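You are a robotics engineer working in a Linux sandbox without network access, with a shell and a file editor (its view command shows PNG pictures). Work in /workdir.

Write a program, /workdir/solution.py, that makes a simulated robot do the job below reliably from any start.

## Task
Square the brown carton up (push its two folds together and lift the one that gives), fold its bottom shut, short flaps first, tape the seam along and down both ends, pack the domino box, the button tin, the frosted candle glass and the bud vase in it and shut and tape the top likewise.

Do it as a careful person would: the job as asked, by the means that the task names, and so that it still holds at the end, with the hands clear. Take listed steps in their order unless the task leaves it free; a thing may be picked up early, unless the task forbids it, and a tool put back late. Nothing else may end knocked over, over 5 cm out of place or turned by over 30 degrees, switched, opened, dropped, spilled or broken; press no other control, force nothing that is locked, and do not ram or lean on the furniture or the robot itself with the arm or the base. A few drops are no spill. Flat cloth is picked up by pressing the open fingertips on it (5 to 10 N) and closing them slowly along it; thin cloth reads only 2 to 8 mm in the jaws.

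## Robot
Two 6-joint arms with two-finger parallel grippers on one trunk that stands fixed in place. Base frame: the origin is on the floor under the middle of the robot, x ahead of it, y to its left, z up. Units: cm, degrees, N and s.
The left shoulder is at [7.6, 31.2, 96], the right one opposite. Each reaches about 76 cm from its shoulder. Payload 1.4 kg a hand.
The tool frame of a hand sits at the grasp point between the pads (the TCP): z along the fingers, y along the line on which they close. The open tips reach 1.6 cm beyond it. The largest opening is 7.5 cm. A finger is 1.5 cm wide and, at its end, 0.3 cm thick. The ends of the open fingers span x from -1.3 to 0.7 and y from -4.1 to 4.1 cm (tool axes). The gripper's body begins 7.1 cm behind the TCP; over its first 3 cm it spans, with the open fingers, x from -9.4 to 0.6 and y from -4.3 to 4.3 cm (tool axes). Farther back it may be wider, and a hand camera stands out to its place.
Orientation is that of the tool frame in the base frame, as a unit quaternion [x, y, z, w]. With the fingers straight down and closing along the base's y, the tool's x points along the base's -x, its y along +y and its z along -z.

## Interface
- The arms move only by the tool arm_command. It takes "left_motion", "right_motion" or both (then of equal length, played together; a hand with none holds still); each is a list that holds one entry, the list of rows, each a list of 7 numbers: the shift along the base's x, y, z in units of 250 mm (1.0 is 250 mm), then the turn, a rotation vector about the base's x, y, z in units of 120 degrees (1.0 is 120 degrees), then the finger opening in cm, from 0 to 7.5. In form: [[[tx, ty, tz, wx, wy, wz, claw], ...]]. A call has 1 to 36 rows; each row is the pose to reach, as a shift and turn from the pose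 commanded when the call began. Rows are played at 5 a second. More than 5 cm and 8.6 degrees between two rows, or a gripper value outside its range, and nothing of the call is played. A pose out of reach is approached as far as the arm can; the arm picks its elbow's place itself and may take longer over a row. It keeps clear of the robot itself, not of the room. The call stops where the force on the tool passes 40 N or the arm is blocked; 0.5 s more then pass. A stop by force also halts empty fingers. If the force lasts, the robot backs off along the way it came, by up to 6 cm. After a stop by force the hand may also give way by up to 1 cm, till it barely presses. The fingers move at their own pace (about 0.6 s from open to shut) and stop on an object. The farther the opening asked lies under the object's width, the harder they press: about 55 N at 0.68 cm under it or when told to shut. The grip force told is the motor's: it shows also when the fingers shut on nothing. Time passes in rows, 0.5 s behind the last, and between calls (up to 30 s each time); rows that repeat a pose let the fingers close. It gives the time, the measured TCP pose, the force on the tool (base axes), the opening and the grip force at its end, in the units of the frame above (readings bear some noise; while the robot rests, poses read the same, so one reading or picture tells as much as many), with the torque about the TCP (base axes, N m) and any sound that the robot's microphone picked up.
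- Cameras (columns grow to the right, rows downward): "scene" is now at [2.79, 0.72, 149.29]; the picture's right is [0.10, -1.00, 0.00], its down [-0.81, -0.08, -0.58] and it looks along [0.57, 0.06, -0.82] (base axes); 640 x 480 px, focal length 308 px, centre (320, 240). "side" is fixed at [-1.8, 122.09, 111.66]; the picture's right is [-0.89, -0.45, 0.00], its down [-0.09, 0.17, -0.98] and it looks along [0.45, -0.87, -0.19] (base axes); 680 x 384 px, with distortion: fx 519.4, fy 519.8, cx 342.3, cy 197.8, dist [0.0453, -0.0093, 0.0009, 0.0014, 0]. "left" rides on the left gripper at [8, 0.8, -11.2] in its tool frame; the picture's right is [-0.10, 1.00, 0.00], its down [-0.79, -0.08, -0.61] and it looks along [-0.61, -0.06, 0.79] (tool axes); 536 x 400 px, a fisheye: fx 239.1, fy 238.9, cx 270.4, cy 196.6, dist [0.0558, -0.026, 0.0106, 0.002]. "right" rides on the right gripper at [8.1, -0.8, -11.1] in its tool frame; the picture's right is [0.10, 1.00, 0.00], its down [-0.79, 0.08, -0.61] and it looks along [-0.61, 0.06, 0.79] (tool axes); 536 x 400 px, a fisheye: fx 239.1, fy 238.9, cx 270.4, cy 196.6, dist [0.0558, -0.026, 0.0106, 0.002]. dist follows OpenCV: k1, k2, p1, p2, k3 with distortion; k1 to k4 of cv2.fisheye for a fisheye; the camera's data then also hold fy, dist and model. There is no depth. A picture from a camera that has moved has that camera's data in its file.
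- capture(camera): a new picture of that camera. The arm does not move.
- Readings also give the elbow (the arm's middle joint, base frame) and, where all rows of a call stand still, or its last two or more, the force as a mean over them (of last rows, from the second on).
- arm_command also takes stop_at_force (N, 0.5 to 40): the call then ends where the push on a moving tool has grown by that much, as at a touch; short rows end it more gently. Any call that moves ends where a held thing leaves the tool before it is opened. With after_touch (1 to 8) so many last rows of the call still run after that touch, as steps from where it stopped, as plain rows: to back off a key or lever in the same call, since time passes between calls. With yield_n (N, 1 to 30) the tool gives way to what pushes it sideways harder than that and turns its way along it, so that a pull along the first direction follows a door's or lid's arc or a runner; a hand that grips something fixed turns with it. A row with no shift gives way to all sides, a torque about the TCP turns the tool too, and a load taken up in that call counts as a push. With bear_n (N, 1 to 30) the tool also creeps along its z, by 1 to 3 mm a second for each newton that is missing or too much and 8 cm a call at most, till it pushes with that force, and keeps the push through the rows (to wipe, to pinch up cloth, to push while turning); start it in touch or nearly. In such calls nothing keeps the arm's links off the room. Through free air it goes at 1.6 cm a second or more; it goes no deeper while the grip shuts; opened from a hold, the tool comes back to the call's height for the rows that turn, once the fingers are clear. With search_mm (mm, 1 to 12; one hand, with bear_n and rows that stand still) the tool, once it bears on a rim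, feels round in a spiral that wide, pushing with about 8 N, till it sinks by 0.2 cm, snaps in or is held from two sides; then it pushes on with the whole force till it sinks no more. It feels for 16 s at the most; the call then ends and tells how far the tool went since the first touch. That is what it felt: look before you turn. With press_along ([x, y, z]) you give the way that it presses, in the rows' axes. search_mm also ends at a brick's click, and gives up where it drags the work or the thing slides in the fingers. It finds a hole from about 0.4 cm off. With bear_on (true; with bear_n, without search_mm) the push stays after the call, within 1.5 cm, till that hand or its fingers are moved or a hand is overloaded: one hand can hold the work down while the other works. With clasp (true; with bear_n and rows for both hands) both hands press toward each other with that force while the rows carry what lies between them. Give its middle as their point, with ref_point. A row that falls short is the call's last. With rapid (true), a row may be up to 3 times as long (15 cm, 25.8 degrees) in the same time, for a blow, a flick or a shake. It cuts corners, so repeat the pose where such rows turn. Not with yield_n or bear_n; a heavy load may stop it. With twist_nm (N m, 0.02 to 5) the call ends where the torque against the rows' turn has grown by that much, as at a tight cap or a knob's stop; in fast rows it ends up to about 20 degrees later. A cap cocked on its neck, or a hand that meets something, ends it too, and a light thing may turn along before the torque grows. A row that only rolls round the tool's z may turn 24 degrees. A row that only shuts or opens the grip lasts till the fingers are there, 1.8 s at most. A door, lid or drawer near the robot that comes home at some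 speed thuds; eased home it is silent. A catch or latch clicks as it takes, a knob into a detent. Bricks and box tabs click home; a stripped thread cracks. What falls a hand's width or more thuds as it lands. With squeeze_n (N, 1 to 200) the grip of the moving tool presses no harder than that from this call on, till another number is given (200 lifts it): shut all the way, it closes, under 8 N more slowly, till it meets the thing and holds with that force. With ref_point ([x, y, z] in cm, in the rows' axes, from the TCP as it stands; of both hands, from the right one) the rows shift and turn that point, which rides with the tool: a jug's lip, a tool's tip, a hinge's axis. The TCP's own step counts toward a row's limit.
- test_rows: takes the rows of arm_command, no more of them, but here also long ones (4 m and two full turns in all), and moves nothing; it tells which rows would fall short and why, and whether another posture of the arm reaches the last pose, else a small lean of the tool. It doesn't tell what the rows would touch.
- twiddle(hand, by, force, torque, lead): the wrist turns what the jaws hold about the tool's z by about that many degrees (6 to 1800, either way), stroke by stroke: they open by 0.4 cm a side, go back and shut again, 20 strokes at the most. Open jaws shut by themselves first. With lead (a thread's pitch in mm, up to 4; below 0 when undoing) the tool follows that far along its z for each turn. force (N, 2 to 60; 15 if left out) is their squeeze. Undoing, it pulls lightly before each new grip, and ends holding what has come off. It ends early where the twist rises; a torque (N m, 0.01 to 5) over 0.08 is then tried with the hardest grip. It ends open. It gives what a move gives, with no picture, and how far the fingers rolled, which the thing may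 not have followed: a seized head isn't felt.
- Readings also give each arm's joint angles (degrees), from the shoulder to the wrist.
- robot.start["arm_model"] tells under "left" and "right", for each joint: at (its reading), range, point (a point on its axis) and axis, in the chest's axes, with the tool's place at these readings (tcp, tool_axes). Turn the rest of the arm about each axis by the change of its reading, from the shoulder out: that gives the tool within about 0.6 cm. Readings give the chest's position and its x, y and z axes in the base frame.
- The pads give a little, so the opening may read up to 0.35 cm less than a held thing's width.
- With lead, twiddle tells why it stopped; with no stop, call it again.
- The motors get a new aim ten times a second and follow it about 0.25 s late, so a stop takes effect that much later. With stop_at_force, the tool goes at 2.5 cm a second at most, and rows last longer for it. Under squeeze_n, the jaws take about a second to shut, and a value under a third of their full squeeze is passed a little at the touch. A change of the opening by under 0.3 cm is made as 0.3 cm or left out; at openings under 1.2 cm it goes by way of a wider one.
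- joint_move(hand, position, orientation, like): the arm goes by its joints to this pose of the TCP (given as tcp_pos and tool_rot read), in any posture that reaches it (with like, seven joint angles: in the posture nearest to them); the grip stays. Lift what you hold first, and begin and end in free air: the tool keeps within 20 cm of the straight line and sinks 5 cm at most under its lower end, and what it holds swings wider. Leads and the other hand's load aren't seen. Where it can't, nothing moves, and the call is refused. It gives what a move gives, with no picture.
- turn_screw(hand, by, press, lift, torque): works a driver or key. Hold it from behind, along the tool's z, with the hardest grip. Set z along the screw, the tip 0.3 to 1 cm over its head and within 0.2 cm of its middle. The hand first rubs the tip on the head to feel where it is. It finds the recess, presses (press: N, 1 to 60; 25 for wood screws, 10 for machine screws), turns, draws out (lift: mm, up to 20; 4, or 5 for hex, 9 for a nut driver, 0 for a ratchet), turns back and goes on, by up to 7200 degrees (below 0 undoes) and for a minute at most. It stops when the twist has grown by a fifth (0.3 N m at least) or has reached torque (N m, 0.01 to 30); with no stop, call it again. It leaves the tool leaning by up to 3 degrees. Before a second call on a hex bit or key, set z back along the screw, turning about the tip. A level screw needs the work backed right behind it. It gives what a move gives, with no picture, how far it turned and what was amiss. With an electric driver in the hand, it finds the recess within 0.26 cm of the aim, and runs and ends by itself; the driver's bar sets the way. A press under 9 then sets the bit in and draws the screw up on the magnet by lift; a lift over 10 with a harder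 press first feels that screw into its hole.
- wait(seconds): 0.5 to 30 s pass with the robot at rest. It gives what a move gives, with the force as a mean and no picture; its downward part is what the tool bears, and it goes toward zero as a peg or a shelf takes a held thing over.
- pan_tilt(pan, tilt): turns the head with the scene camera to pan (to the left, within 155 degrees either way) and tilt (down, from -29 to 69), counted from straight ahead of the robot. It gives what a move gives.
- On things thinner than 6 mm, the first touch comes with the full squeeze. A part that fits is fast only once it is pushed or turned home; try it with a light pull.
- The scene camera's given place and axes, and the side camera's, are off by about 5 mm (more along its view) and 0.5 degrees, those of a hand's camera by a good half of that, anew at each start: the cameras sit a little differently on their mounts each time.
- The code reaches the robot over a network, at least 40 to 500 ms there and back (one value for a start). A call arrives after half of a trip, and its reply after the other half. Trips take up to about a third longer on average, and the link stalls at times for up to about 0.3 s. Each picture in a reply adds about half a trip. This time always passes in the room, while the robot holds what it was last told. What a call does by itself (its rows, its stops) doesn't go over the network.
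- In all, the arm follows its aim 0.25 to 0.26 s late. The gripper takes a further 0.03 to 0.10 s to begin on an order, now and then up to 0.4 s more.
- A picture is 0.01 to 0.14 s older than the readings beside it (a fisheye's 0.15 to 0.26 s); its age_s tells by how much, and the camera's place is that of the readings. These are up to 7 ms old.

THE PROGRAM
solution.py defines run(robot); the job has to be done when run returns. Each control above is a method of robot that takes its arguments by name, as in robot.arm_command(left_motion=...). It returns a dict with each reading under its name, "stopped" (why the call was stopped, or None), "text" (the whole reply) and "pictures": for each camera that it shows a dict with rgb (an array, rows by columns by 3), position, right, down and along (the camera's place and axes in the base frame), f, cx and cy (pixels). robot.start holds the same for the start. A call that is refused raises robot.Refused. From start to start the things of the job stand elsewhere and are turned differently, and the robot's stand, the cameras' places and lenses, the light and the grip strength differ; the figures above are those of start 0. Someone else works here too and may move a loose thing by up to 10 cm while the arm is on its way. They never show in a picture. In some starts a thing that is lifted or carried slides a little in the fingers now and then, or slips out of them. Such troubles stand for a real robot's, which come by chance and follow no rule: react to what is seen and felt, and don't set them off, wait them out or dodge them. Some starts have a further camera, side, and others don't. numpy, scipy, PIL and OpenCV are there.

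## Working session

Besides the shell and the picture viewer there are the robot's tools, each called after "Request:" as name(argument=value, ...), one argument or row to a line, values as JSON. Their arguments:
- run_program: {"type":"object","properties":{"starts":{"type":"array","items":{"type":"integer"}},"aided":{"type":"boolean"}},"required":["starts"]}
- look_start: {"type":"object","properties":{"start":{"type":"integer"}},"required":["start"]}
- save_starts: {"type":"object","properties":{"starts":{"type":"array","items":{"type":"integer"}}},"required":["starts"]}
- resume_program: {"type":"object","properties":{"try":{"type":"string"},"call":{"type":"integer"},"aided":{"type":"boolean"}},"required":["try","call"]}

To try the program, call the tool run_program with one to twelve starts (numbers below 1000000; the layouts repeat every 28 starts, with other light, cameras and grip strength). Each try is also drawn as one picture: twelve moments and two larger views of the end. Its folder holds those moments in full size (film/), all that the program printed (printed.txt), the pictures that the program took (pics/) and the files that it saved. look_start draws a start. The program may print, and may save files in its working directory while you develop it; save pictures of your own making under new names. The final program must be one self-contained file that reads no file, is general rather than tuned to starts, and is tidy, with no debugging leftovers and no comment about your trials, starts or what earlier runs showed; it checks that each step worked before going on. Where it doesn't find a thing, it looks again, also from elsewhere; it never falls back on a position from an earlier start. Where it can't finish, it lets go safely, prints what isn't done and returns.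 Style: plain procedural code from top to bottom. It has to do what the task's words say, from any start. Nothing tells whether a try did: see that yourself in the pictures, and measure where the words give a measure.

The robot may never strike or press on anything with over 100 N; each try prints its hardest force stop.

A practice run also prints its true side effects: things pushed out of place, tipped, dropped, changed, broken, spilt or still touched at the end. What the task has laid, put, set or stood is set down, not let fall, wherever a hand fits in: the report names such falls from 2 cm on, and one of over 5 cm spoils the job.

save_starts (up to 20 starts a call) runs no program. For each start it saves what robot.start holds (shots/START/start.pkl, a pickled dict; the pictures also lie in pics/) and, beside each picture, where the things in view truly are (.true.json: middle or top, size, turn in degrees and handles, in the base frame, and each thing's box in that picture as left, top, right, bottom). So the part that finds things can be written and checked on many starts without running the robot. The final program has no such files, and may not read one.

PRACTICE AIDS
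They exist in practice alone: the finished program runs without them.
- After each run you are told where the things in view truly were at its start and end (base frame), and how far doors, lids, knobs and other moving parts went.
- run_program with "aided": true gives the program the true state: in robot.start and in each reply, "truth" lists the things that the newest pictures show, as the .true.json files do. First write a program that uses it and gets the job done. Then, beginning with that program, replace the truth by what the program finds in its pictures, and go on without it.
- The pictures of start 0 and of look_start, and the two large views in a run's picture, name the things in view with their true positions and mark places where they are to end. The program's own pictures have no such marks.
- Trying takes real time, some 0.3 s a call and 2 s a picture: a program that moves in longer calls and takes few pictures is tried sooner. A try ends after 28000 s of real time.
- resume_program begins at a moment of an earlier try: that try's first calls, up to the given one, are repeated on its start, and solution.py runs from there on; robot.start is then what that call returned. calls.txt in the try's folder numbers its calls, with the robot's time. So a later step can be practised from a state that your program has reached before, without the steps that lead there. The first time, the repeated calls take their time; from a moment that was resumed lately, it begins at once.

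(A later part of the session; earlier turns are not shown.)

```bash
cd /workdir && cat src/50_things.py src/60_job.py
```

```text
# ---------------------------------------------------------------- the things to pack

def footprint(name):
    """Balls that cover a thing's foot."""
    (middle, axes, half) = block_of(name)
    return np.array([(*(middle + f * (half[0] - half[1] + 0.6) * axes[:, 0])[:2], TABLE, half[1]) for f in (-1, 0, 1)])


def grasp_pose(name, place, hold):
    """The hand's pose for a hold (way round, lean, way beyond the middle, skew, slant) of a thing at a place."""
    (middle, turn), (way, lean, beyond, skew, slant) = place, hold
    along = rot(Z, turn + way) @ X
    p = vec(*middle[:2], TABLE + THINGS[name]['height'] + abs(slant) / 35) + beyond * along
    return p, rot(along, slant) @ leaning(rot(Z, skew) @ along, lean)


def around(name, later=False):
    """The blocks that stand around a thing: now, or later when its turn to be packed has come."""
    gone = ['carton', 'tape gun'] + list(THINGS)[:list(THINGS).index(name)] if later else []
    come = [(vec(*PLACES['packing'], TABLE), np.eye(3), vec(9, 12.5, 18)), block_of('tape gun', PLACES['gun ready'])] if later else []
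    return [block_of(other) for other in WORLD if other not in gone + [name]] + come + [side_wall()]


def ease(hand, p, R, blocks, width=7.5):
    """How much room, in cm, a pose leaves to the joints' ends and to everything around."""
    joints = min(room(hand, p, R), room(hand, p + 5 * Z, R) + 4) / 4
    if joints < 0.5:
        return joints - 5
    fist = hand_balls(hand, p, R, width)
    balls = np.vstack([fist, arm_balls(hand, p, R)])
    gaps = [gap_to_block(balls, *block) for block in blocks]
    return min(2.5, joints, *gaps, (balls[:, 2] - balls[:, 3]).min() - TABLE + 1, gap_to_trunk(fist))


def best_holds(hand, name, place, holds, blocks):
    """The holds that will do, each behind its worth and its hand, the best first."""
    rated = [(ease(hand, *grasp_pose(name, place, hold), blocks), hold) for hold in holds]
    return sorted(((gap - abs(hold[1] - 35) / 100 - abs(hold[2]) / 20 - abs(hold[3]) / 15 - abs(hold[4]) / 8, hand, hold)
                   for gap, hold in rated if gap > 1), reverse=True)


def packing_holds(name, later=False):
    thing, found = THINGS[name], []
    for hand, (beyond, _, _) in thing['hands'].items():
        turns = itertools.product(range(-90, 91, 10), [0]) if is_round(name) else itertools.product((0, 180), (0, -12, 12))
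        found += best_holds(hand, name, WORLD[name], [(way, thing['lean'], beyond, skew, 0) for way, skew in turns], around(name, later))
    return sorted(found, reverse=True)


def any_holds(hand, name, place, blocks):
    end = SIZE[name][0] / 2 - 2
    if is_round(name):
        holds = itertools.product(range(-90, 91, 15), (20, 35, 45, 52, 60), [0], [0], [0])
    else:
        holds = itertools.product((0, 180), (0, 15, 30, 42, 52), (0, -end, end), (0, -12, 12, -22, 22), (0, -14, 14))
    return best_holds(hand, name, place, holds, blocks)


def free_spots(name, zones):
    """Spots on the table that are clear of the zones and of all else, with their distance from the nearest."""
    blocks = zones + around(name)
    spots = []
    for x, y in itertools.product(np.arange(28, 70, 3.0), np.arange(-56, 57, 3.0)):
        ball = vec(x, y, TABLE + 0.5, SIZE[name][0] / 2)[None]
        gap = min(*(gap_to_block(ball, *block) for block in blocks), inside_table(ball[0]) - ball[0, 3] - 2)
        if gap > 2 and min(np.hypot(x - 6, y - 30), np.hypot(x - 6, y + 30)) < 63:
            spots.append((min(gap, 6), vec(x, y)))
    return spots


def plan_shift(name, zones, handy_only):
    """A hand, a hold and a new place for a thing; if may be, one where it can be taken for packing."""
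    thing, plans = THINGS[name], []
    spots, now, later = free_spots(name, zones), around(name), around(name, True)
    for hand in SIDE:
        holds, packer = any_holds(hand, name, WORLD[name], now), hand if hand in thing['hands'] else OTHER[hand]
        for (worth, _, hold), (gap, spot) in itertools.product(holds[:1] + holds[1:9:3], spots):
            outward = bearing(spot - vec(6, 30 * SIDE[packer]))
            for swivel in (0, -25, 25):
                place = (spot, outward + swivel - hold[0])
                there = ease(hand, *grasp_pose(name, place, (*hold[:3], 0, 0)), now)
                if there > 1.2:
                    handy = ease(packer, *grasp_pose(name, place, (hold[0], thing['lean'], thing['hands'][packer][0], 0, 0)), later)
                    far = np.linalg.norm(spot - WORLD[name][0][:2])
                    use = min(handy, 2) if handy > 1.5 else -np.linalg.norm(spot - vec(6, 30 * SIDE[packer])) / 3
                    if handy > 1.5 or not handy_only:
                        plans.append((worth + there + use + gap / 3 - far / 40 - abs(swivel) / 100, hand, hold, place))
    return max(plans, key=lambda plan: plan[0])[1:] if plans else None


def shift(name, zones, handy_only=False):
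    """Puts a thing where it is out of the zones and handy. Tells whether there was a way to take hold of it."""
    plan = plan_shift(name, zones, handy_only)
    print('plan', name, plan)
    if plan:
        hand, hold, place = plan
        take(hand, name, *grasp_pose(name, WORLD[name], hold))
        rise(hand, 0)
        set_down(hand, *grasp_pose(name, place, (*hold[:3], 0, 0)))
        WORLD[name] = (place[0], 0 if is_round(name) else place[1])
        rest(hand)
    return bool(plan)


def plan_draw(name):
    """A hand, its axes and a way along which a flat thing can be drawn to where it can be gripped."""
    (middle, turn), blocks, plans = WORLD[name], around(name), []
    top = vec(*middle[:2], TABLE + SIZE[name][2])
    for heading in range(75, 286, 15):
        for far in range(2, 25, 2):
            way = far * rot(Z, heading) @ X
            if min(gap_to_block(footprint(name) + vec(*way, 0), *block) for block in blocks) < 0.9:
                break
            holds = [any_holds(hand, name, (top + way, turn), blocks)[:1] for hand in SIDE] if far % 4 == 0 else []
            plans += [(worth - far / 8, way) for found in holds for worth, *_ in found]
    for _, way in sorted(plans, key=lambda plan: -plan[0]):
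        poses = []
        for hand, lean, roll in itertools.product(SIDE, (35, 45, 55), (-90, 0, 90)):
            R = leaning(unit(top - vec(6, 30 * SIDE[hand], top[2])), lean) @ rot(Z, roll)
            poses.append((min(ease(hand, top + f * way - 1.5 * R[:, 2], R, blocks, 0) for f in (0, 0.5, 1)) - lean / 200, hand, R))
        gap, hand, R = max(poses, key=lambda one: one[0])
        if gap > 1:
            return hand, R, way
    return None


def draw_nearer(name):
    """Presses on a flat thing that cannot be gripped where it lies, and slides it over the table."""
    plan = None if is_round(name) else plan_draw(name)
    print('draw', name, plan)
    if plan:
        hand, R, way = plan
        top = vec(*WORLD[name][0][:2], TABLE + SIZE[name][2])

        def on(f, up, down=0.0):
            return tips_at(hand, top + f * way + up * Z, R, 0, down * (0.4 * unit(way) * (f > 0) - Z))
        move(**{hand: swing(hand, hover(hand, *on(0, 0))) + [on(0, 7), on(0, 2)]})
        move(**{hand: on(0, 0, 4)}, speed=3)
        move(**{hand: [on(0.1, 0, 4), on(1, 0, 4)]}, speed=5)
        move(**{hand: on(1, 1)}, speed=8)
        rise(hand, 0)
        rest(hand)
        WORLD[name] = (top + way, WORLD[name][1])
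    return bool(plan)


def free_up(name, zones):
    """For a thing that no hand can grip: moves off its nearest neighbour, or else slides it to a better place."""
    middle = WORLD[name][0][:2]
    if any(any_holds(hand, name, WORLD[name], around(name)) for hand in SIDE):
        return False
    near = (vec(*middle, TABLE) - 3 * X, np.eye(3), vec(14, 14, 5))
    apart = sorted((np.linalg.norm(WORLD[other][0][:2] - middle), other) for other in THINGS if other in WORLD and other != name)
    return any(shift(other, zones + [near]) for far, other in apart if far < 13) or draw_nearer(name)


def put_in(hand, name, mid, A):
    """Sets the thing in the hand down in the carton, close to the wall; where it lands on something, closer still.

    The hand goes in and out through the middle of the opening."""
    thing = THINGS[name]
    _, across, along = thing['hands'][hand]
    closer = 1.2 * A @ unit(vec(across, along * is_round(name), 0))
    ahead, width = -SIDE[hand] * A[:, 1], opening(hand) + 0.9
    slant = rot(A[:, 1], -np.sign(across) * 12)
    R = slant @ leaning(ahead, thing['lean'])
    p = vec(*mid[:2], TABLE + 1.15 + thing['height']) + A @ vec(across, along, 0)
    entry = vec(*mid[:2], p[2]) + (2.2 + thing['lean'] / 12) * ahead + 0.35 * across * A[:, 0]
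    top = vec(*entry[:2], TABLE + 19.5 + thing['height'])
    move(**{hand: swing(hand, (top + 2 * Z, R, 0)) + [(top, R, 0)]}, speed=15)
    angles(); tell(name)
    move(**{hand: [(entry + 12 * Z, R, 0), (entry + 6 * Z, R, 0), (p + 4 * Z, R, 0)]}, speed=8)
    for _ in range(3):
        angles(); tell(name)
        move(**{hand: (p - 0.7 * Z, R, 0)}, speed=4)
        angles(); tell(name)
        if pose(hand)[0][2] < p[2] + 1.7:
            break
        move(**{hand: [(p + 4.7 * Z, R, 0), (p + 4.7 * Z + closer, R, 0)]}, speed=6)
        p = p + closer
    else:
        move(**{hand: [(entry + 7 * Z, R, 0), (top, R, 0)]}, speed=8)
        raise Trouble(f'the {name} does not go down to the bottom of the carton')
    del WORLD[name]
    PACKED.append(name)
    let_go(hand, width)
    move(**{hand: [(p + 3.5 * slant[:, 2], R, width), (entry + 7 * Z, R, width), (top, R, width)]}, speed=8)
    angles(); tell(name)


# ---------------------------------------------------------------- the job

def choose_places():
    """Places for the work on the carton: within both arms' reach, on the table, and clear of the shakers."""
    (ahead, beside), flat, nearest = WORLD['tall shaker'][0][:2], CARTON['mid'], EDGES['near']
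    folding = vec(max(42.0, nearest + 9.5), min(-3.5, beside - 21))
    PLACES.update(flat=vec(np.clip(flat[0], max(43.5, nearest + 11.5), np.clip(nearest + 28, 45, 48)), beside - 34.5, TABLE),
                  folding=folding, packing=vec(max(43.0, folding[0]), folding[1]))
    for end, least, across in (('bottom', 46.0, min(0.0, beside - np.interp(ahead, (33, 39), (30.5, 20)))), ('top', nearest + 13, min(2.0, beside - 20))):
        PLACES[end] = vec(max(least, 6 + np.sqrt(49 ** 2 - (across + 30) ** 2)), across)


def gun_ease(place, hold):
    return ease('right', *gun_grasp(place, *hold), [side_wall()])


def gun_place(turns, *holds):
    """A place for the gun, as far right as the wall and the wrist allow for these holds."""
    ahead = max(32.0, EDGES['near'] + 12)
    for aside, turn in itertools.product(np.arange(13, 24, 0.5), turns):
        middle = vec(ahead, EDGES['right'] + aside, 0) - rot(Z, turn) @ HANDLE
        if min(gun_ease((middle, turn + off), hold) for hold in holds for off in (-6, 3)) > 1.2:
            return middle[:2], turn
    raise Trouble('there is no place for the tape gun')


def work_zones():
    """Blocks on the table that the carton and the hands are going to sweep."""
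    start, turn, goal = vec(*CARTON['mid'][:2], TABLE), CARTON['turn'], PLACES['flat']
    zones = [(start + f * (goal - start), rot(Z, (1 - f) * turn), vec(12.6, 18.7, 5)) for f in np.arange(1, 7) / 6]
    return zones + [(goal + 3.5 * X, np.eye(3), vec(8, 29, 5)), (vec(45.5, PLACES['folding'][1] + 1, TABLE), np.eye(3), vec(13, 17.5, 5)),
                    block_of('tape gun', PLACES['gun ready'])]


# Each of the following steps looks first. It tells that its work is done, or else it does the next part of it.

def survey():
    rest('left', 'right')
    call('pan_tilt', pan=0, tilt=55)
    look_for('carton', 'tape gun', 'tall shaker')
    choose_places(); print(PLACES)
    calibrate()
    EDGES.clear()
    look_for('carton', 'tape gun', *THINGS)
    PLACES.update({'gun aside': gun_place([5], CARRYING), 'gun ready': gun_place(range(10, 60, 2), CARRYING, WORKING)}); print(PLACES['gun aside'], PLACES['gun ready'])
    return True


def move_gun(place):
    """Lays the tape gun at one of its places. If it has come to lie a little askew there, the hand aims off the other way."""
    look_for('tape gun')
    middle, turn = found = WORLD['tape gun']
    to = PLACES.get(place, found)
    askew = wrap(turn - to[1])
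    there = np.linalg.norm(middle[:2] - to[0][:2]) < 3 and abs(askew) < 15
    if there and (place != 'gun ready' or gun_ease(found, WORKING) > -0.5):
        return True
    take('right', 'tape gun', *gun_grasp(found, *CARRYING))
    PLACES.setdefault('gun home', found)
    move(right=shifted('right', 4 * Z), speed=6)
    lower('right', *gun_grasp((to[0], to[1] - np.clip(askew, -10, 10) * there), *CARRYING))
    WORLD['tape gun'] = to
    rest('right')


def make_room():
    """Takes the things out of the way, as far as that can be done."""
    see_carton()
    look()
    zones = work_zones()
    in_the_way = [name for name in THINGS if min(gap_to_block(footprint(name), *zone) for zone in zones) < 1]
    return not (any(shift(name, zones) for name in in_the_way) or any(free_up(name, zones) for name in in_the_way))


def place_flat():
    mid, _ = see_carton()
    off, turn = PLACES['flat'][:2] - mid[:2], wrap(CARTON['turn'])
    if -2.5 < off[0] < 1.5 and abs(off[1]) < 1.5 and abs(turn) < 6:
        return True
    part = min(1.0, 38 / max(abs(turn), 1))
    to = vec(*(mid[:2] + part * off), TABLE)
    expect(mid=to, turn=turn * (1 - part))
    drag(vec(*mid[:2], TABLE), to, -part * turn)
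    rest('left', 'right')


def prepare(name):
    """While the carton is still flat: puts a thing where it can be taken for packing, as far as that can be done."""
    look_for(name)
    return packing_holds(name, later=True) or not (shift(name, work_zones(), handy_only=True) or free_up(name, work_zones()))


def open_carton(widths):
    """Squares the flat carton up, stands it bottom up, and folds the first short flap, which keeps it square."""
    mid, A = see_carton()
    shear, goal = CARTON['shear'], vec(*PLACES['folding'], TABLE + 12.6)
    across = 7.67 * rot(Z, shear) @ X
    if CARTON['stance'] is STANDING:
        if abs(shear) < 15 and CARTON['flaps'][2] > 55:
            return True
        take_far_flap(mid + A @ across + 5.1 * Z, A, goal + across + 5.1 * Z)
    elif shear > -70 and np.abs(mid - PLACES['flat'])[:2].max() < 7 and abs(wrap(CARTON['turn'])) < 20:
        expect(stance=STANDING, mid=goal, turn=0.0)
        stand_up(mid + A @ (LYING @ across - 5.1 * X), A, goal + across + 5.1 * Z)
    else:
        if place_flat():
            expect(mid=mid + 2 * A[:, 1], shear=-55.0)
            square_up(vec(*mid[:2], TABLE), A, next(widths))
            rest('left', 'right')
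        return False
    expect(mid=goal, turn=0.0, shear=-5.0)
    if shear < -20:
        bend_walls(goal, shear); mark('bent')
    expect(shear=-2.0, flaps=[0, 0, 75, 0])
    fold_first(goal, CARTON['flaps'][2])
    rest('left', 'right')


def in_place(mid, A, place, turn, slack, bring=turn_carton):
    """Tells whether the standing carton is at a place, within so many cm and degrees. If not, it is brought there.

    A flap and the arm give before the carton slides, so a short pull on a flap aims beyond the place."""
    off, askew = place - mid[:2], wrap(turn - CARTON['turn'])
    if np.linalg.norm(off) < slack[0] and abs(askew) < slack[1]:
        return True
    expect(mid=place, turn=turn)
    beyond = bring is turn_carton and abs(askew) < 25
    bring(mid, A, vec(*(place + beyond * capped(off, 1.8)), mid[2]), rot(Z, turn + beyond * np.clip(askew / 2, -3, 3)))
    rest('left', 'right')
    return False


def shut_short_flaps(begun):
    """Folds the short flaps in. At the top they cannot be bent far, so the far long flap has to keep them down."""
    mid, A = see_carton()
    (far, near, left, right), top = CARTON['flaps'], CARTON['shut']
    if min(left, right) > 70 and (far > 20 or not top):
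        return True
    if not in_place(mid, A, PLACES['packing' if top else 'folding'], -3.0 * top, (4.5, 11 if top else 13)):
        return False
    begun.append('left' if left < 25 else 'right' if right < 25 else 'both')
    if begun[-2:] == [begun[-1]] * 2 and min(left, right) < 25:
        begun.clear()
        spread_long(mid, A)
    elif left < 25:
        expect(flaps=[far, near, 50, right])
        fold('left', mid, A, Y)
    elif right < 25:
        expect(flaps=[far, near, left, 50])
        fold('right', mid, A, -Y, 30)
    elif top:
        expect(flaps=[far, near, 55, 75])
        crease_down(mid, A, left=97, right=135)
        expect(flaps=[29, near, 85, 85])
        catch_short(mid, A, np.clip(far - 4, 0, 20))
    else:
        expect(flaps=[far, near, 90, 90])
        crease_down(mid, A, left=165, right=165)
    rest('left', 'right')


def shut_long_flaps(folded):
    mid, A = see_carton()
    flaps, top = list(CARTON['flaps']), CARTON['shut']
    sides = [side for side in ((0, 1) if top else (1, 0)) if side not in folded or (flaps[side] < 43 and folded.count(side) < 3)]
    if not sides:
        return True
    if not folded and not in_place(mid, A, PLACES['top' if top else 'bottom'], TAPING, (3, 8)):
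        return False
    flaps[sides[0]] = 48
    expect(flaps=flaps)
    fold(('left', 'right')[sides[0]], mid, A, (X, -X)[sides[0]])
    folded.append(sides[0])
    rest('left', 'right')


def seal(strokes):
    """Tapes the flaps shut. While the tape leaves a gap, one more stroke is made a little to the side."""
    mid, A = see_carton()
    if strokes and min(CARTON['flaps'][:2]) > 70 and tape_missing(mid, A) < 1:
        return True
    if len(strokes) < 5 and in_place(mid, A, PLACES['top' if CARTON['shut'] else 'bottom'], TAPING, (3.5, 5), steer) and move_gun('gun ready'):
        take('right', 'tape gun', *gun_grasp(WORLD['tape gun'], *WORKING))
        move(right=shifted('right', 4 * Z), speed=6)
        move(right=shifted('right', 18 * Z), speed=12)
        tape(*see_carton(), strokes)
        set_down('right', *TAKEN['right'])
        rest('left', 'right')


def turn_over():
    mid, A = see_carton()
    if CARTON['stance'] is ON_END:
        expect(stance=STANDING, mid=PLACES['packing'], turn=0.0)
        set_upright(mid + 11.17 * Z - 4.7 * A[:, 0], A, PLACES['packing'])
    elif CARTON['shut']:
        return in_place(mid, A, PLACES['packing'], 0.0, (3.5, 10))
    elif in_place(mid, A, vec(48.5, PLACES['folding'][1] + 1), 88.0, (2.5, 7.5), steer):
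        expect(stance=ON_END, shut=True, mid=PLACES['folding'] + vec(2, 2.5), turn=CARTON['turn'] - 90, flaps=[0, 0, 0, 0])
        tip_over(mid, A, PLACES['folding'] + vec(2, 2.5))
    rest('left', 'right')


def pack(name):
    mid, A = see_carton()
    if name in PACKED or not in_place(mid, A, PLACES['packing'], 0.0, (4.5, 13)):
        return name in PACKED
    look_for(name)
    holds = packing_holds(name)
    print('pack hold', holds[:1])
    if holds:
        _, hand, hold = holds[0]
        take(hand, name, *grasp_pose(name, WORLD[name], hold))
        rise(hand, 0)
        put_in(hand, name, mid, A)
        rest(hand)
    elif not (shift(name, []) or free_up(name, [])):
        raise Trouble(f'there is no way to take hold of the {name}')


def insist(tries, step, *arguments):
    """Repeats a step till it finds its work done, and tells whether it did. After a mishap the hands let go first."""
    mishap = False
    for number in range(tries + 1):
        try:
            if mishap:
                withdraw()
            mishap = False
            if number < tries and step(*arguments):
                return True
        except Trouble as trouble:
            print('Trouble:', trouble)
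            mishap = True
    return False


def run(robot):
    dev_begin(robot)
    widths = itertools.cycle(((0.4, 1.3), (0.4, 1.05), (0.4, 1.55), (0.0, 1.3), (0.7, 1.3)))
    work = [('finding the things', 3, survey),
            ('laying the tape gun aside', 6, move_gun, 'gun aside'),
            ('making room', 12, make_room),
            ('sliding the flat carton into place', 8, place_flat),
            *[(f'laying the {name} ready', 6, prepare, name) for name in THINGS],
            ('making room', 6, make_room),
            ('squaring the carton up', 14, open_carton, widths),
            ('folding the short bottom flaps', 10, shut_short_flaps, []),
            ('folding the long bottom flaps', 10, shut_long_flaps, []),
            ('taping the bottom', 11, seal, []),
            ('turning the carton over', 11, turn_over),
            *[(f'packing the {name}', 9, pack, name) for name in THINGS],
            ('folding the short top flaps', 12, shut_short_flaps, []),
            ('folding the long top flaps', 10, shut_long_flaps, []),
            ('taping the top', 11, seal, [])]
    while work and insist(*work[0][1:]):
        del work[0]
    undone = [task[0] for task in work]
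    if not insist(6, move_gun, 'gun home'):
        undone.append('putting the tape gun back')
    print('Not done: ' + ', '.join(undone) if undone else 'The carton is packed and taped shut.')
```

```bash
cd /workdir && cat dev/hooks.py dev/main.py dev/ff.py; cat dryjob.py | head -120; cat t27.py; cat ed.py
```

```text
# ================================================================ development hooks (not in the final program)
import json, pickle, traceback
np.set_printoptions(suppress=True, linewidth=250, precision=1)
DEV = {'n': 0, 'truth': {}, 'fresh': {}}
_log = open('log.txt', 'w')
_print = print


def print(*a):
    _log.write(' '.join(('%.1f' % x) if isinstance(x, (float, np.floating)) else str(x) for x in a) + '\n')
    _log.flush()


def _note(r):
    if r.get('truth') is not None:
        DEV['fresh'] = {t['name']: t for t in r['truth']}
        DEV['truth'].update(DEV['fresh'])


_STATE = ('AIM', 'SENT', 'HEADING', 'LAG', 'WORLD', 'LOAD', 'EDGES', 'CARTON', 'PLACES', 'PACKED', 'GREEN', 'OFFSET', 'SIZE', 'TRIED', 'TAKEN', 'GUESSES', 'STEP')
STEP = {'done': 0, 'at': 0}
_call = call


def _keep():
    with open('rec.pkl', 'ab') as f:
        pickle.dump({'n': DEV['n'], 'aim': AIM, 'r': {k: v for k, v in LINK['reply'].items() if k != 'pictures'}, 'truth': DEV['truth'], 'fresh': list(DEV['fresh']),
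                     'state': {k: globals()[k] for k in _STATE if k in globals()}}, f)


def call(name, **kw):
    r = _call(name, **kw)
    DEV['n'] += 1
    _note(r)
    if name == 'arm_command':
        s = '#%d t=%.0f' % (DEV['n'], r['time'])
        for h in SIDE:
            if h + '_motion' in kw:
                p, R = pose(h)
                s += ' | %s %s e%s r%s F%s g%.2f' % (h[0].upper(), p, p - AIM[h][0], rotvec(R @ AIM[h][1].T).round(0), felt(h).round(0), opening(h))
        extra = [l[:150] for l in r['text'].split('\n') if not l.startswith(('left_', 'right_', 'time', 'chest', 'head', 'left joints', 'right joints', 'stop'))]
        print(s, (r['stopped'] or '')[:90], extra or '')
    else:
        print('#%d %s %s' % (DEV['n'], name, kw.get('camera', '')))
        _keep()
    return r


_move = move


def move(*a, **kw):
    try:
        return _move(*a, **kw)
    finally:
        _keep()


def mark(tag):
    print('MARK', tag, DEV['n'], 't=%.0f' % LINK['reply']['time'])
    _keep()


def angles(tag=''):
    T = DEV['fresh']
    if not T:
        return
    f = lambda n: '%.0f' % T['brown carton ' + n]['now'] if 'brown carton ' + n in T else '-'
    w = [('%.1f' % (T[n]['now'] if 'back' not in n else 180 - T[n]['now'])) for n in T if 'wall' in n][:1]
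    b = true_box() if 'brown carton' in T and 'brown carton back wall' in T else None
    if not w:
        return
    print('   ', tag, 'wall', *w, 'bot', *[f(s + ' bottom flap') for s in ('front', 'back', 'left', 'right')], *(['top'] + [f(s + ' top flap') for s in ('front', 'back', 'left', 'right')] if CARTON.get('shut') else []),
          *([b[0], b[1]] if b else []))


def true_box(near=0):
    T = DEV['truth']
    if 'brown carton back wall' not in T or 'brown carton' not in T:
        return None
    a, b = vec(*T['brown carton']['centre']), vec(*T['brown carton back wall']['centre'])
    return (a + b) / 2, near + wrap(bearing(b - a) - near, 180)


def tell(*names):
    for n, t in sorted(DEV['truth'].items()):
        if any(k in n + '$' for k in names):
            print('   ', n, *[('%s=%s' % (k[0], t[k])) for k in ('centre', 'yaw', 'tilt', 'now') if k in t])


def snap(camera):
    return call('capture', camera=camera)['pictures'][camera]


def dev_begin(robot):
    begin(robot)
    _note(robot.start)
    if RESUME:
        import base64, zlib
        key = vec(*robot.start['left_tcp_pos'], *robot.start['right_tcp_pos'], robot.start['time'])
        e = pickle.loads(zlib.decompress(base64.b64decode(min(RESUME, key=lambda r: np.linalg.norm(key - r[0]))[1])))
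        DEV['n'] = e['n']
        DEV['truth'] = {**e['truth'], **DEV['truth']}
        if 'state' in e:
            for k, v in e['state'].items():
                if k in ('PACKED', 'OFFSET', 'GUESSES'):
                    globals()[k][:] = v
                elif k in globals():
                    globals()[k].update(v)
        STEP['at'] = 0
        for c in [CARTON] + GUESSES:
            if c:
                c['stance'] = next(s for s in (LYING, STANDING, ON_END) if np.allclose(s, c['stance']))
        for h in SIDE:
            LOAD[h] = LOAD[h] if LOAD[h][0] else EMPTY


def wall(n):
    return vec(*DEV['truth']['brown carton' + n]['centre'])


def body():
    T = DEV['truth']
    if not all('brown carton' + n in T for n in ('', ' back wall', ' left wall', ' right wall')):
        return
    m = (wall('') + wall(' back wall')) / 2
    y = unit(wall(' back wall') - wall(''))
    fresh = [n for n in ('left', 'right') if 'brown carton %s wall' % n in DEV['fresh']]
    x = unit(m - wall(' left wall')) if 'right' not in fresh else unit(wall(' right wall') - m)
    print('    body', m, 'long', x.round(2).tolist(), 'across', y.round(2).tolist())


def roll_log(step, at, trim, words):
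    print('ROLL', np.round(step, 1), '->', at, 'trim', trim, [words] if words else '')


_look = look


def look():
    shown = _look()
    T, out = DEV['fresh'], []
    for n in list(THINGS) + ['tall shaker', 'short shaker', 'tape gun']:
        t = T.get(n) or T.get('red ' + n)
        if n not in PACKED:
            e = '?' if not t or n not in WORLD else '%s%s' % ((WORLD[n][0][:2] - vec(*t['centre'][:2])).round(1).tolist(), '' if is_round(n) else ' %.0f' % wrap(WORLD[n][1] - t['yaw'], 360 if 'gun' in n else 180))
            out.append('%s%s %s' % (n.split()[0 if 'shaker' in n else -1], '' if n in shown else ' UNSEEN', e))
    print('    look', '; '.join(out))
    return shown


_see_carton = see_carton
_fit_carton = fit_carton


def fit_carton(*a, **k):
    r = _fit_carton(*a, **k)
    DEV.setdefault('fits', []).append(r)
    return r


def see_carton():
    DEV['fits'] = []
    try:
        return _see_carton()
    finally:
        b = carton_error()
        print('    see', *['%.0f/%.2f' % f[:2] for f in DEV['fits'][:3]], '(%d)' % len(DEV['fits']), vec(*CARTON['mid']), 'turn', CARTON['turn'], 'shear', CARTON['shear'], 'flaps', np.round(CARTON['flaps']).tolist(),
              *(['ERR', *b] if b else []))
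        if b:
            angles()


def carton_error():
    P = np.array([t['centre'] for n, t in DEV['fresh'].items() if 'carton' in n and 'inside' not in n])
    if len(P) < 3:
        return None
    M = carton_panels(carton_numbers())[0].mean(1)
    Q = M[np.linalg.norm(P[:, None] - M, axis=2).argmin(1)]
    p, q = (P - P.mean(0))[:, :2], (Q - Q.mean(0))[:, :2]
    return (Q - P).mean(0), np.degrees(np.arctan2((p[:, 0] * q[:, 1] - p[:, 1] * q[:, 0]).sum(), (p * q).sum())), 'max', np.linalg.norm(Q - P, axis=1).max()


_insist = insist


def insist(tries, step, *a):
    STEP['at'] += 1
    if STEP['at'] <= STEP['done']:
        return True
    if STEP['at'] > DEV.get('last', 99):
        raise SystemError('stop')
    def logged(*a):
        mark('%d %s %s' % (STEP['at'], step.__name__, a[0] if a and isinstance(a[0], str) else ''))
        try:
            return step(*a)
        except Trouble as t:
            _print('%s t=%.0f: %s' % (step.__name__, LINK['reply']['time'], str(t)[:70]))
            print('IN', ' '.join('%s:%d' % (f.name, f.lineno) for f in traceback.extract_tb(t.__traceback__)[1:-2]))
            raise
    ok = _insist(tries, logged, *a)
    if ok:
        STEP['done'] = STEP['at']
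    else:
        _print('GAVE UP', step.__name__)
    return ok


def guarded(job):
    def run(robot):
        try:
            job(robot)
        except Exception:
            print(traceback.format_exc())
            _print(traceback.format_exc().split('\n')[-2][-150:])
        finally:
            print('END', DEV['n'], 't=%.0f' % LINK['reply']['time'])
    return run


run = guarded(run)


def job(robot):
    dev_begin(robot)
    try:
        mid, A = see_carton()
        if CARTON['flaps'][2] < 25 or CARTON['flaps'][3] < 25:
            spread_long(mid, A)
            rest('left', 'right')
            for hand, side, lean in (('left', Y, 42), ('right', -Y, 30)):
                mid, A = see_carton()
                k = 2 + (hand == 'right')
                if CARTON['flaps'][k] < 25:
                    f = list(CARTON['flaps']); f[k] = 50
                    expect(flaps=f)
                    fold(hand, mid, A, side, lean)
                    rest('left', 'right')
            mid, A = see_carton()
            expect(flaps=[0, 0, 55, 75])
            crease_down(mid, A, left=97, right=135)
            rest('left', 'right')
            mid, A = see_carton()
        expect(flaps=[28, 0, 86, 86])
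        catch_short(mid, A)
        rest('left', 'right')
        see_carton()
    except Trouble as t:
        print('Trouble', t)
        _print('Trouble', t)


run = guarded(job)
exec(open('/workdir/dry.py').read())
import time
OUT=[]; EDG={}
def dev_begin(r): pass
def call(*a,**k): pass
def look(): pass
def look_for(*a): EDGES.update(EDG)
def calibrate(): pass
def seen_aside(*a): return 0*Z
def grip(hand,w,f=30):
    AIM[hand]=(*AIM[hand][:2],w); return max(w,0.3)
def opening(hand): return AIM[hand][2] or (HANDLING[CUR[0]][0] if CUR[0] else 0.3)
def tape_missing(*a): return 0
def withdraw(): OUT.append('WITHDRAW')
def print(*a):
    if a and isinstance(a[0],str) and a[0].startswith(('Trouble','Not')): OUT.append(' '.join(map(str,a))[:60])
import pickle; LEAF=pickle.load(open('/workdir/leaf.pkl','rb'))
def see_carton():
    CARTON.update(GUESSES[-1] if GUESSES else {}); GUESSES.clear(); st=CARTON['stance']
    z=TABLE+(0.4 if abs(CARTON['shear'])>80 else 7.6 if st is LYING else 11.35 if st is ON_END else 5.2 if CARTON['shut'] else 12.6)
    CARTON['mid']=vec(*CARTON['mid'][:2],z)
    WORLD['carton']=(CARTON['mid'],CARTON['turn']); SIZE['carton']=(25.2,37.4,1.0) if abs(CARTON['shear'])>80 else (15.7,22.7,17.8)
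    return CARTON['mid'],rot(Z,CARTON['turn'])
def picture(c): return None
def fit_carton(pic,start): return 1,1,start
def roller_astray(*a): return 0*Z
def tips(h): return AIM[h][0]
CUR=[None]
def wrapf(n):
    f=globals()[n]
    def g(*a,**k):
        OUT.append(n[:2]+':'+CUR[0][:4] if n=='set_down' else 'draw:'+a[0][:4] if n=='draw_nearer' else 'drag')
        return f(*a,**k)
    globals()[n]=g
for n in ('set_down','draw_nearer','drag'): wrapf(n)
_take=take
def take(hand,name,p,R):
    CUR[0]=name; return _take(hand,name,p,R)
_move=move
def move(*a,**k):
    n=len(TRACK); r=_move(*a,**k)
    fs=inspect.stack(0)
    for i in range(n,len(TRACK)):
        t=list(TRACK[i]); t[0]=[f.function for f in fs[1:6]]; t[5]=[fs[1].lineno]; t.append(CUR[0]); TRACK[i]=t
    return r
def audit():
    o={}
    def put(k,v,t):
        k=(k,[f for f in t[0] if f not in('go','squeeze','grip','rise','pinch')][0])
        if v<o.get(k,(99,))[0]: o[k]=(v,t[5][0])
    for t in TRACK[::1]:
        tag,A,dev,W,held,line,cur=t
        B={h:allballs(h,A[h]) for h in SIDE}
        gunwork=any(f in tag for f in('move_gun','seal')) or held
        if held and 'tape' in tag: B['right']=np.vstack([B['right'],gun_balls(*A['right'][:2])])
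        b=np.vstack(list(B.values())); low=b[b[:,2]-b[:,3]<96]
        if dev>17 and 'put_in' not in tag or dev>20: put('dev',-dev,t)
        if min(room(h,*A[h][:2]) for h in SIDE)<1: put('room',min(room(h,*A[h][:2]) for h in SIDE),t)
        if len(low):
          for n,(m,yw) in W.items():
            if n==cur and any(f in tag for f in('take','set_down','put_in','rise','lower','let_go')) or 'draw_nearer' in tag and n in('button tin','domino box'): continue
            if n=='carton' and (not any(f in tag for f in('pack','seal')) or 'put_in' in tag or 'tape' in tag): continue
            if n=='tape gun':
                if not gunwork: put(n,bgap(low,gun_lying((m,yw))),t)
            elif n=='leaflet': put(n,gap_to_block(low,*block_of(n)),t)
            else: put(n,gap_to_block(low,vec(*m[:2],TABLE+SIZE[n][2]/2),rot(Z,yw),vec(*SIZE[n])/2),t)
        if np.linalg.norm(A['left'][0]-A['right'][0])<45: put('arms',bgap(B['left'],B['right'])+1.2,t)
        put('wall',(b[:,1]-b[:,3]).min()-EDGES['right']+3.3,t)
        put('trunk',min(gap_to_trunk(hand_balls(h,*A[h])) for h in SIDE)+1.9,t)
    return ['%s/%s@%d %.1f'%(k[0][:9],k[1],l,v) for k,(v,l) in o.items() if v<1.5]
def setup(s):
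    T=truth(s); c,yaw=flat_of(s)
    sh=T.get('tall shaker',{}).get('centre') or list(vec(*T['short shaker']['centre'])+(4,-14,0))
    d,e=round((sh[0]-31.5)/5)*5,round((sh[1]-26)/5)*5
    table(d,e); EDG.update(EDGES); reset(); OUT.clear()
    WORLD['leaflet']=LEAF[s]; PACKED.clear(); PLACES.clear(); TRIED.clear()
    for n in THINGS: WORLD[n]=(vec(*T[n]['centre']),0 if is_round(n) else T[n]['yaw'])
    A=rot(Z,yaw+90)
    CARTON.clear(); CARTON.update(mid=c-7.5*A[:,1],turn=yaw+90,shear=-FLAT,stance=LYING,shut=False,flaps=[0,0,0,0]); see_carton()
    return d,e
if __name__=='__main__':
  for s in map(int,sys.argv[1:]):
    de=setup(s); t=time.time()
    try: run(None); r='ok'
    except Trouble as x: r=str(x)
    _print(s,de,r,'%.0fs'%(time.time()-t),*[o for o in OUT if o!='se:tape'],'|',', '.join(audit()),flush=True)
from ev import *
import glob,os,sys
for d in sorted(sum((glob.glob('runs/'+a+'_*') for a in sys.argv[1:]),[])):
    run=os.path.basename(d); R={}
    for e in rec(run): R[e['n']]=e
    L=open(d+'/log.txt').read().split('\n'); out=[]
    for i,l in enumerate(L):
        if l.startswith('held'):
            n=int(re.match(r'#(\d+)',L[i-1]).group(1)); e=R[n-2]; restore(e)
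            p,Q=rpose(e['r'],'left'); A=rot(Z,CARTON['turn']); at=A.T@(p+1.5*Q[:,2]-CARTON['mid'])
            T=e['truth']; k='top' if CARTON['shut'] else 'bottom'
            ang=[T.get('brown carton %s %s flap'%(s,k),{}).get('now',-1) for s in ('front','back')]
            out.append('%+.1f,%.1f(%.0f %.0f)'%(at[0],at[2],*ang))
    print(run[:3],run[9:],*out)
import re
def sub(path, old, new, count=1):
    path='/workdir/src/'+path if not path.startswith('/') else path
    s=open(path).read()
    assert old in s, (path, old[:60])
    open(path,'w').write(s.replace(old,new,count))
def subfn(path, name, new):
    path='/workdir/src/'+path if not path.startswith('/') else path
    s=open(path).read()
    m=re.search(r'^def %s\(.*?(?=^def |^# -----|^[A-Z_]+ = |\Z)'%name, s, re.S|re.M)
    assert m, name
    last=m.end()==len(s)
    s=s[:m.start()]+(new.strip('\n')+'\n\n\n' if new else '')+s[m.end():]
    open(path,'w').write(s.rstrip('\n')+'\n')
```

```bash
cd /workdir && ./py t27.py 121 120 | head -30; ./py dryjob.py 2 3 7 20 25 21 2>&1 | tail -8
```

```text
120 11 +0.3,5.6(90 86)
120 12 +0.2,5.3(90 90) +0.1,5.4(90 90)
120 17 +0.1,5.5(90 89) +0.3,5.7(90 88)
120 18 +1.3,6.2(82 62) +0.0,6.0(90 90) +2.8,5.2(47 36) +0.4,6.1(90 89)
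120 23 -0.4,5.3(90 90) +0.1,5.5(90 88)
120 27 +0.4,5.6(90 90) +0.5,5.7(90 90)
120 3 -0.1,5.8(90 88)
120 5 +0.1,5.5(90 90) +0.3,5.7(90 90)
121 11 +0.3,5.5(90 86) +0.5,5.8(90 86)
121 20 +0.1,4.6(90 90) +0.4,4.6(90 90)
121 25 +0.3,5.2(90 90)
121 28 +0.2,5.4(90 89)
121 3 -0.3,5.8(90 89) +0.5,5.9(90 86)
121 32 -0.1,5.8(90 89) +0.4,5.8(90 87)
121 35 +0.0,5.5(90 90) +0.4,5.7(90 89)
121 36 +0.3,5.6(90 90) +0.5,5.8(90 90)
121 49 +0.0,5.9(90 88)
121 50 -0.0,5.0(90 89) +0.6,5.2(90 87)
121 54 +3.7,5.6(47 62) +3.0,3.1(46 48) +3.5,5.7(47 60) +2.5,5.7(86 65) +0.3,5.9(90 90)
121 6 -0.0,5.1(90 90)
2 (15, 0) ok 4s drag se:domi se:butt se:bud  se:fros | tall shak/square_up@886 1.3
3 (0, 0) ok 5s se:domi se:bud  se:fros drag | 
7 (15, -10) ok 14s se:domi se:fros drag draw:butt se:butt se:bud  | 
20 (15, -10) ok 3s se:butt drag se:fros | tall shak/take@793 1.1, button ti/take@793 1.4
25 (15, -5) ok 4s se:fros drag se:domi se:bud  | 
21 (0, 0) ok 7s se:domi se:butt se:bud  se:fros drag | tall shak/take@793 1.4
```

```bash
cd /workdir && grep -n -A14 'MARK 13 seal\|MARK 21 seal' runs/121_start54/log.txt | cut -c1-230 | head -90
```

```text
419:MARK 13 seal  215 t=367
420-#216 capture scene
421-    see 5340/0.89 (1) [47.9 -0.2 86.6] turn 77.3 shear -2.0 flaps [48.0, 49.0, 87.0, 90.0] ERR [-0.  -0.1  0. ] 0.4 max 0.4
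422-     wall 87.4 bot 47 48 91 - [47.9 -0.1 86.6] 74.9
423-#217 capture scene
424-    look box [0.2, 0.3] 0; tin [0.2, 0.4] -1; vase [0.3, -0.3]; glass [0.3, -0.5]; tall [0.2, 0.3] 0; short [0.1, 0.4] 5; gun [0.1, -0.7] 2
425-#218 t=370 | R [ 35.9 -50.2  82.9] e[-0.1 -0.   0.1] r[-0.  0. -0.] F[ 0.  0. -1.] g7.50  
426-#219 capture right
427-hand sees tape gun 7.4 [0.3 0.  0. ] 0.0 [ 0. -0.  0.]
428-#220 t=372 | R [ 36.  -50.3  76. ] e[ 0.1 -0.1  0.1] r[-0. -0. -0.] F[-0.  0. -0.] g7.50  
429-#221 t=374 | R [ 36.1 -50.3  75.8] e[ 0.2 -0.1 -0.1] r[-0. -0. -0.] F[-0.  0.  0.] g2.17  
430-width tape gun 21.7
431-    red tape gun c=[44.2, -47.4, 76.9] y=5.0 t=0
432-#222 t=375 | R [ 36.4 -50.3  79.8] e[ 0.4 -0.1 -0.1] r[-0. -0. -0.] F[-0.  0.  0.] g2.17  
433-#223 t=377 | R [ 36.6 -50.5  79.7] e[ 0.3 -0.2 -0.2] r[-0. -1. -1.] F[-0.  0.  1.] g2.17  
--
440:MARK 13 seal  229 t=386
441-#230 capture scene
442-    see 5319/0.89 (1) [47.9 -0.2 86.6] turn 77.3 shear -2.0 flaps [48.0, 49.0, 87.0, 90.0] ERR [-0.  -0.1  0. ] 0.4 max 0.4
443-     wall 87.4 bot 47 48 91 - [47.9 -0.1 86.6] 74.9
444-#231 capture scene
445-    look box [0.2, 0.3] 0; tin [0.0, 0.4] 2; vase [0.3, -0.3]; glass [0.3, -0.5]; tall [0.2, 0.3] 0; short [0.1, 0.4] 4; gun [0.0, -0.6] 0
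446-#232 t=393 | R [ 38.8 -49.3  82.6] e[-0.1  0.2 -0.2] r[ 1.  1. -0.] F[-0. -0.  1.] g7.50  
447-#233 capture right
448-hand sees tape gun 5.9 [ 0.1 -0.5  0. ] 0.8 [ 0.3 -0.4 -0. ]
449-#234 t=395 | R [ 39.2 -49.7  76. ] e[0.1 0.  0.1] r[ 0.  0. -0.] F[ 0. -0. -0.] g7.50  
450-#235 t=396 | R [ 39.3 -49.6  76. ] e[0.2 0.1 0.1] r[ 0. -0.  0.] F[-0. -0.  0.] g2.17  
451-width tape gun 21.7
452-    red tape gun c=[42.7, -44.9, 77.0] y=34.0 t=1
453-#236 t=398 | R [ 39.5 -49.6  80. ] e[0.5 0.2 0.1] r[ 1. -1.  0.] F[-1. -1.  0.] g2.17  
454-#237 t=400 | R [ 39.7 -49.9  98.3] e[ 0.7 -0.1  0.4] r[-0. -2.  0.] F[-1. -0. -1.] g2.17  
--
479:MARK 13 seal  255 t=451
480-#256 capture scene
481-    see 5401/0.88 (1) [47.5  0.8 86.6] turn 78.8 shear -2.0 flaps [48.0, 49.0, 87.0, 90.0] ERR [-0. -0.  0.] 0.3 max 0.4
482-     wall 87.4 bot 47 48 91 - [47.5  0.9 86.6] 76.4
483-#257 capture scene
484-    look box [0.2, 0.3] 0; tin [0.2, 0.4] 1; vase [0.3, -0.3]; glass [0.3, -0.5]; tall [0.2, 0.3] -1; short [0.1, 0.4] 5; gun [-0.1, -0.5] 1
485-#258 t=458 | R [ 39.2 -50.4  82.8] e[-0.2  0.1 -0. ] r[ 0.  1. -0.] F[ 1. -0. -0.] g7.50  
486-#259 capture right
487-hand sees tape gun 6.2 [ 0.3 -0.5  0. ] 0.0 [ 0.3 -0.5 -0. ]
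488-#260 t=460 | R [ 39.6 -50.8  75.8] e[-0.  -0.  -0.1] r[-0.  0. -0.] F[-0.  0.  0.] g7.50  
489-#261 t=461 | R [ 39.6 -50.7  75.8] e[ 0.   0.1 -0.1] r[-0. -0. -0.] F[-0.  0.  1.] g2.17  
490-width tape gun 21.7
491-    red tape gun c=[43.2, -45.9, 76.9] y=34.0 t=0
492-#262 t=463 | R [ 40.  -50.9  79.9] e[ 0.4 -0.1  0. ] r[ 0. -0. -0.] F[-1. -0.  0.] g2.17  
493-#263 t=465 | R [ 40.1 -51.   98.2] e[ 0.6 -0.2  0.3] r[-0. -1. -0.] F[-1.  0. -0.] g2.17  
--
518:MARK 13 seal  281 t=515
519-#282 capture scene
520-    see 5860/0.91 (1) [43.2 -1.1 86.6] turn 65.9 shear -2.0 flaps [45.0, 49.0, 88.0, 90.0] ERR [-0.  0.  0.] 0.1 max 0.5
521-     wall 87.4 bot 46 44 94 - [43.2 -1.  86.6] 63.4
522-#283 t=520 | L [46.1  8.  95.5] e[ 0.   0.1 -1.1] r[1. 2. 0.] F[0. 1. 2.] g6.03 | R [38.8 -9.2 96.5] e[ 0.4 -0.1 -0.1] r[ 0.  0. -0.] F[-1. -1.  1.] g6.01  
523-#284 t=523 | L [44.5  4.9 93.5] e[ 0.7  1.  -0.2] r[ 1. -1.  1.] F[-1. -3. -1.] g6.03 | R [40.  -6.4 94. ] e[-0.3 -1.1 -0.7] r[-2.  2. -1.] F[ 2.  5. -2.] g6.01  
524-    body [43.3 -1.  86.6] long [0.92, -0.39, 0.0] across [0.43, 0.9, 0.0]
525-#285 t=524 | L [45.9  6.2 93.7] e[ 0.5  1.1 -0.1] r[1. 0. 1.] F[ 0. -3. -2.] g6.04 | R [44.  -5.8 93.8] e[ 0.2 -1.  -0.4] r[-1.  1. -2.] F[ 0.  3. -1.] g6.03  
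526-    body [46.   0.1 86.6] long [0.98, -0.19, 0.0] across [0.23, 0.97, 0.0]
527-#286 t=527 | L [ 46.8   9.7 104.9] e[-0.  -0.2  0.3] r[-1. -1. -1.] F[-0.  1. -1.] g6.03 | R [ 43.3  -9.3 104.8] e[0.3 0.2 0.2] r[-0. -1.  0.] F[-1. -0.  0.] g6.01  
528-    body [46.   0.1 86.6] long [0.98, -0.19, 0.0] across [0.23, 0.97, 0.0]
529-#287 t=530 | L [ 29.6  42.2 105.9] e[-0.4  0.2 -0.1] r[-0.  1. -0.] F[ 1. -0.  0.] g7.50 | R [ 30.1 -42.  106. ] e[ 0.1 -0.  -0.1] r[ 0.  0. -1.] F[-0. -0.  0.] g7.50  
530:MARK 13 seal  287 t=530
531-#288 capture scene
532-    see 5450/0.88 5461/0.88 (2) [46.   0.1 86.6] turn 78.6 shear -2.0 flaps [48.0, 49.0, 88.0, 90.0] ERR [-0. -0.  0.] -0.0 max 0.3
533-     wall 87.4 bot 47 48 91 - [46.   0.1 86.6] 76.4
534-#289 capture scene
535-    look box [0.2, 0.3] 0; tin [0.2, 0.4] 2; vase [0.3, -0.3]; glass [0.3, -0.5]; tall [0.2, 0.3] -2; short [0.1, 0.4] 4; gun [0.1, -0.6] 1
536-#290 t=534 | R [ 37.9 -53.6  82.7] e[-0.2 -0.1 -0.1] r[ 0.  0. -0.] F[0. 0. 0.] g7.50  
537-#291 capture right
538-hand sees tape gun 7.3 [0.3 0.  0. ] 0.0 [ 0.1 -0.1 -0. ]
539-#292 t=536 | R [ 38.2 -53.8  76. ] e[ 0.  -0.2  0.1] r[-0. -0. -0.] F[-0.  0.  0.] g7.50  
540-#293 t=538 | R [ 38.2 -53.6  75.9] e[ 0.  -0.1 -0. ] r[-0. -0.  0.] F[-0.  0.  0.] g2.17  
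541-width tape gun 21.7
542-    red tape gun c=[44.4, -47.1, 76.9] y=34.0 t=0
543-#294 t=539 | R [ 38.5 -53.6  79.8] e[ 0.3 -0.1 -0.1] r[-0. -0. -0.] F[-0.  0.  0.] g2.17  
544-#295 t=540 | R [ 36.3 -50.2  79.6] e[-0.   0.1 -0.3] r[ 0.  0. -0.] F[0. 0. 1.] g2.17  
--
551:MARK 13 seal  301 t=550
552-#302 capture scene
553-    see 5462/0.88 (1) [46.   0.1 86.6] turn 78.8 shear -2.0 flaps [48.0, 50.0, 88.0, 90.0] ERR [-0.  -0.1  0. ] 0.2 max 0.3
554-     wall 87.4 bot 47 48 91 - [46.   0.1 86.6] 76.4
555-#303 capture scene
556-    look box [0.2, 0.3] 0; tin [0.2, 0.4] -1; vase [0.2, -0.3]; glass [0.3, -0.5]; tall [0.1, 0.2] -2; short [0.1, 0.4] 4; gun [0.0, -0.5] 1
557-#304 t=558 | R [ 39.6 -48.9  82.7] e[ 0.   0.2 -0.1] r[ 1.  1. -0.] F[-0. -0.  0.] g7.50  
558-#305 capture right
559-hand sees tape gun 6.1 [ 0.4 -0.5  0. ] 0.0 [ 0.4 -0.5 -0. ]
560-#306 t=560 | R [ 40.  -49.3  75.9] e[0.1 0.1 0. ] r[ 0.  0. -0.] F[-0. -0.  0.] g7.50  
561-#307 t=561 | R [ 40.  -49.2  75.9] e[ 0.2  0.2 -0. ] r[ 0. -0. -0.] F[-1. -0.  1.] g2.17  
562-width tape gun 21.7
563-    red tape gun c=[43.3, -44.6, 76.9] y=34.0 t=1
564-#308 t=562 | R [ 40.3 -49.3  80.1] e[0.5 0.1 0.2] r[ 1. -1. -0.] F[-1. -1. -0.] g2.17  
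```

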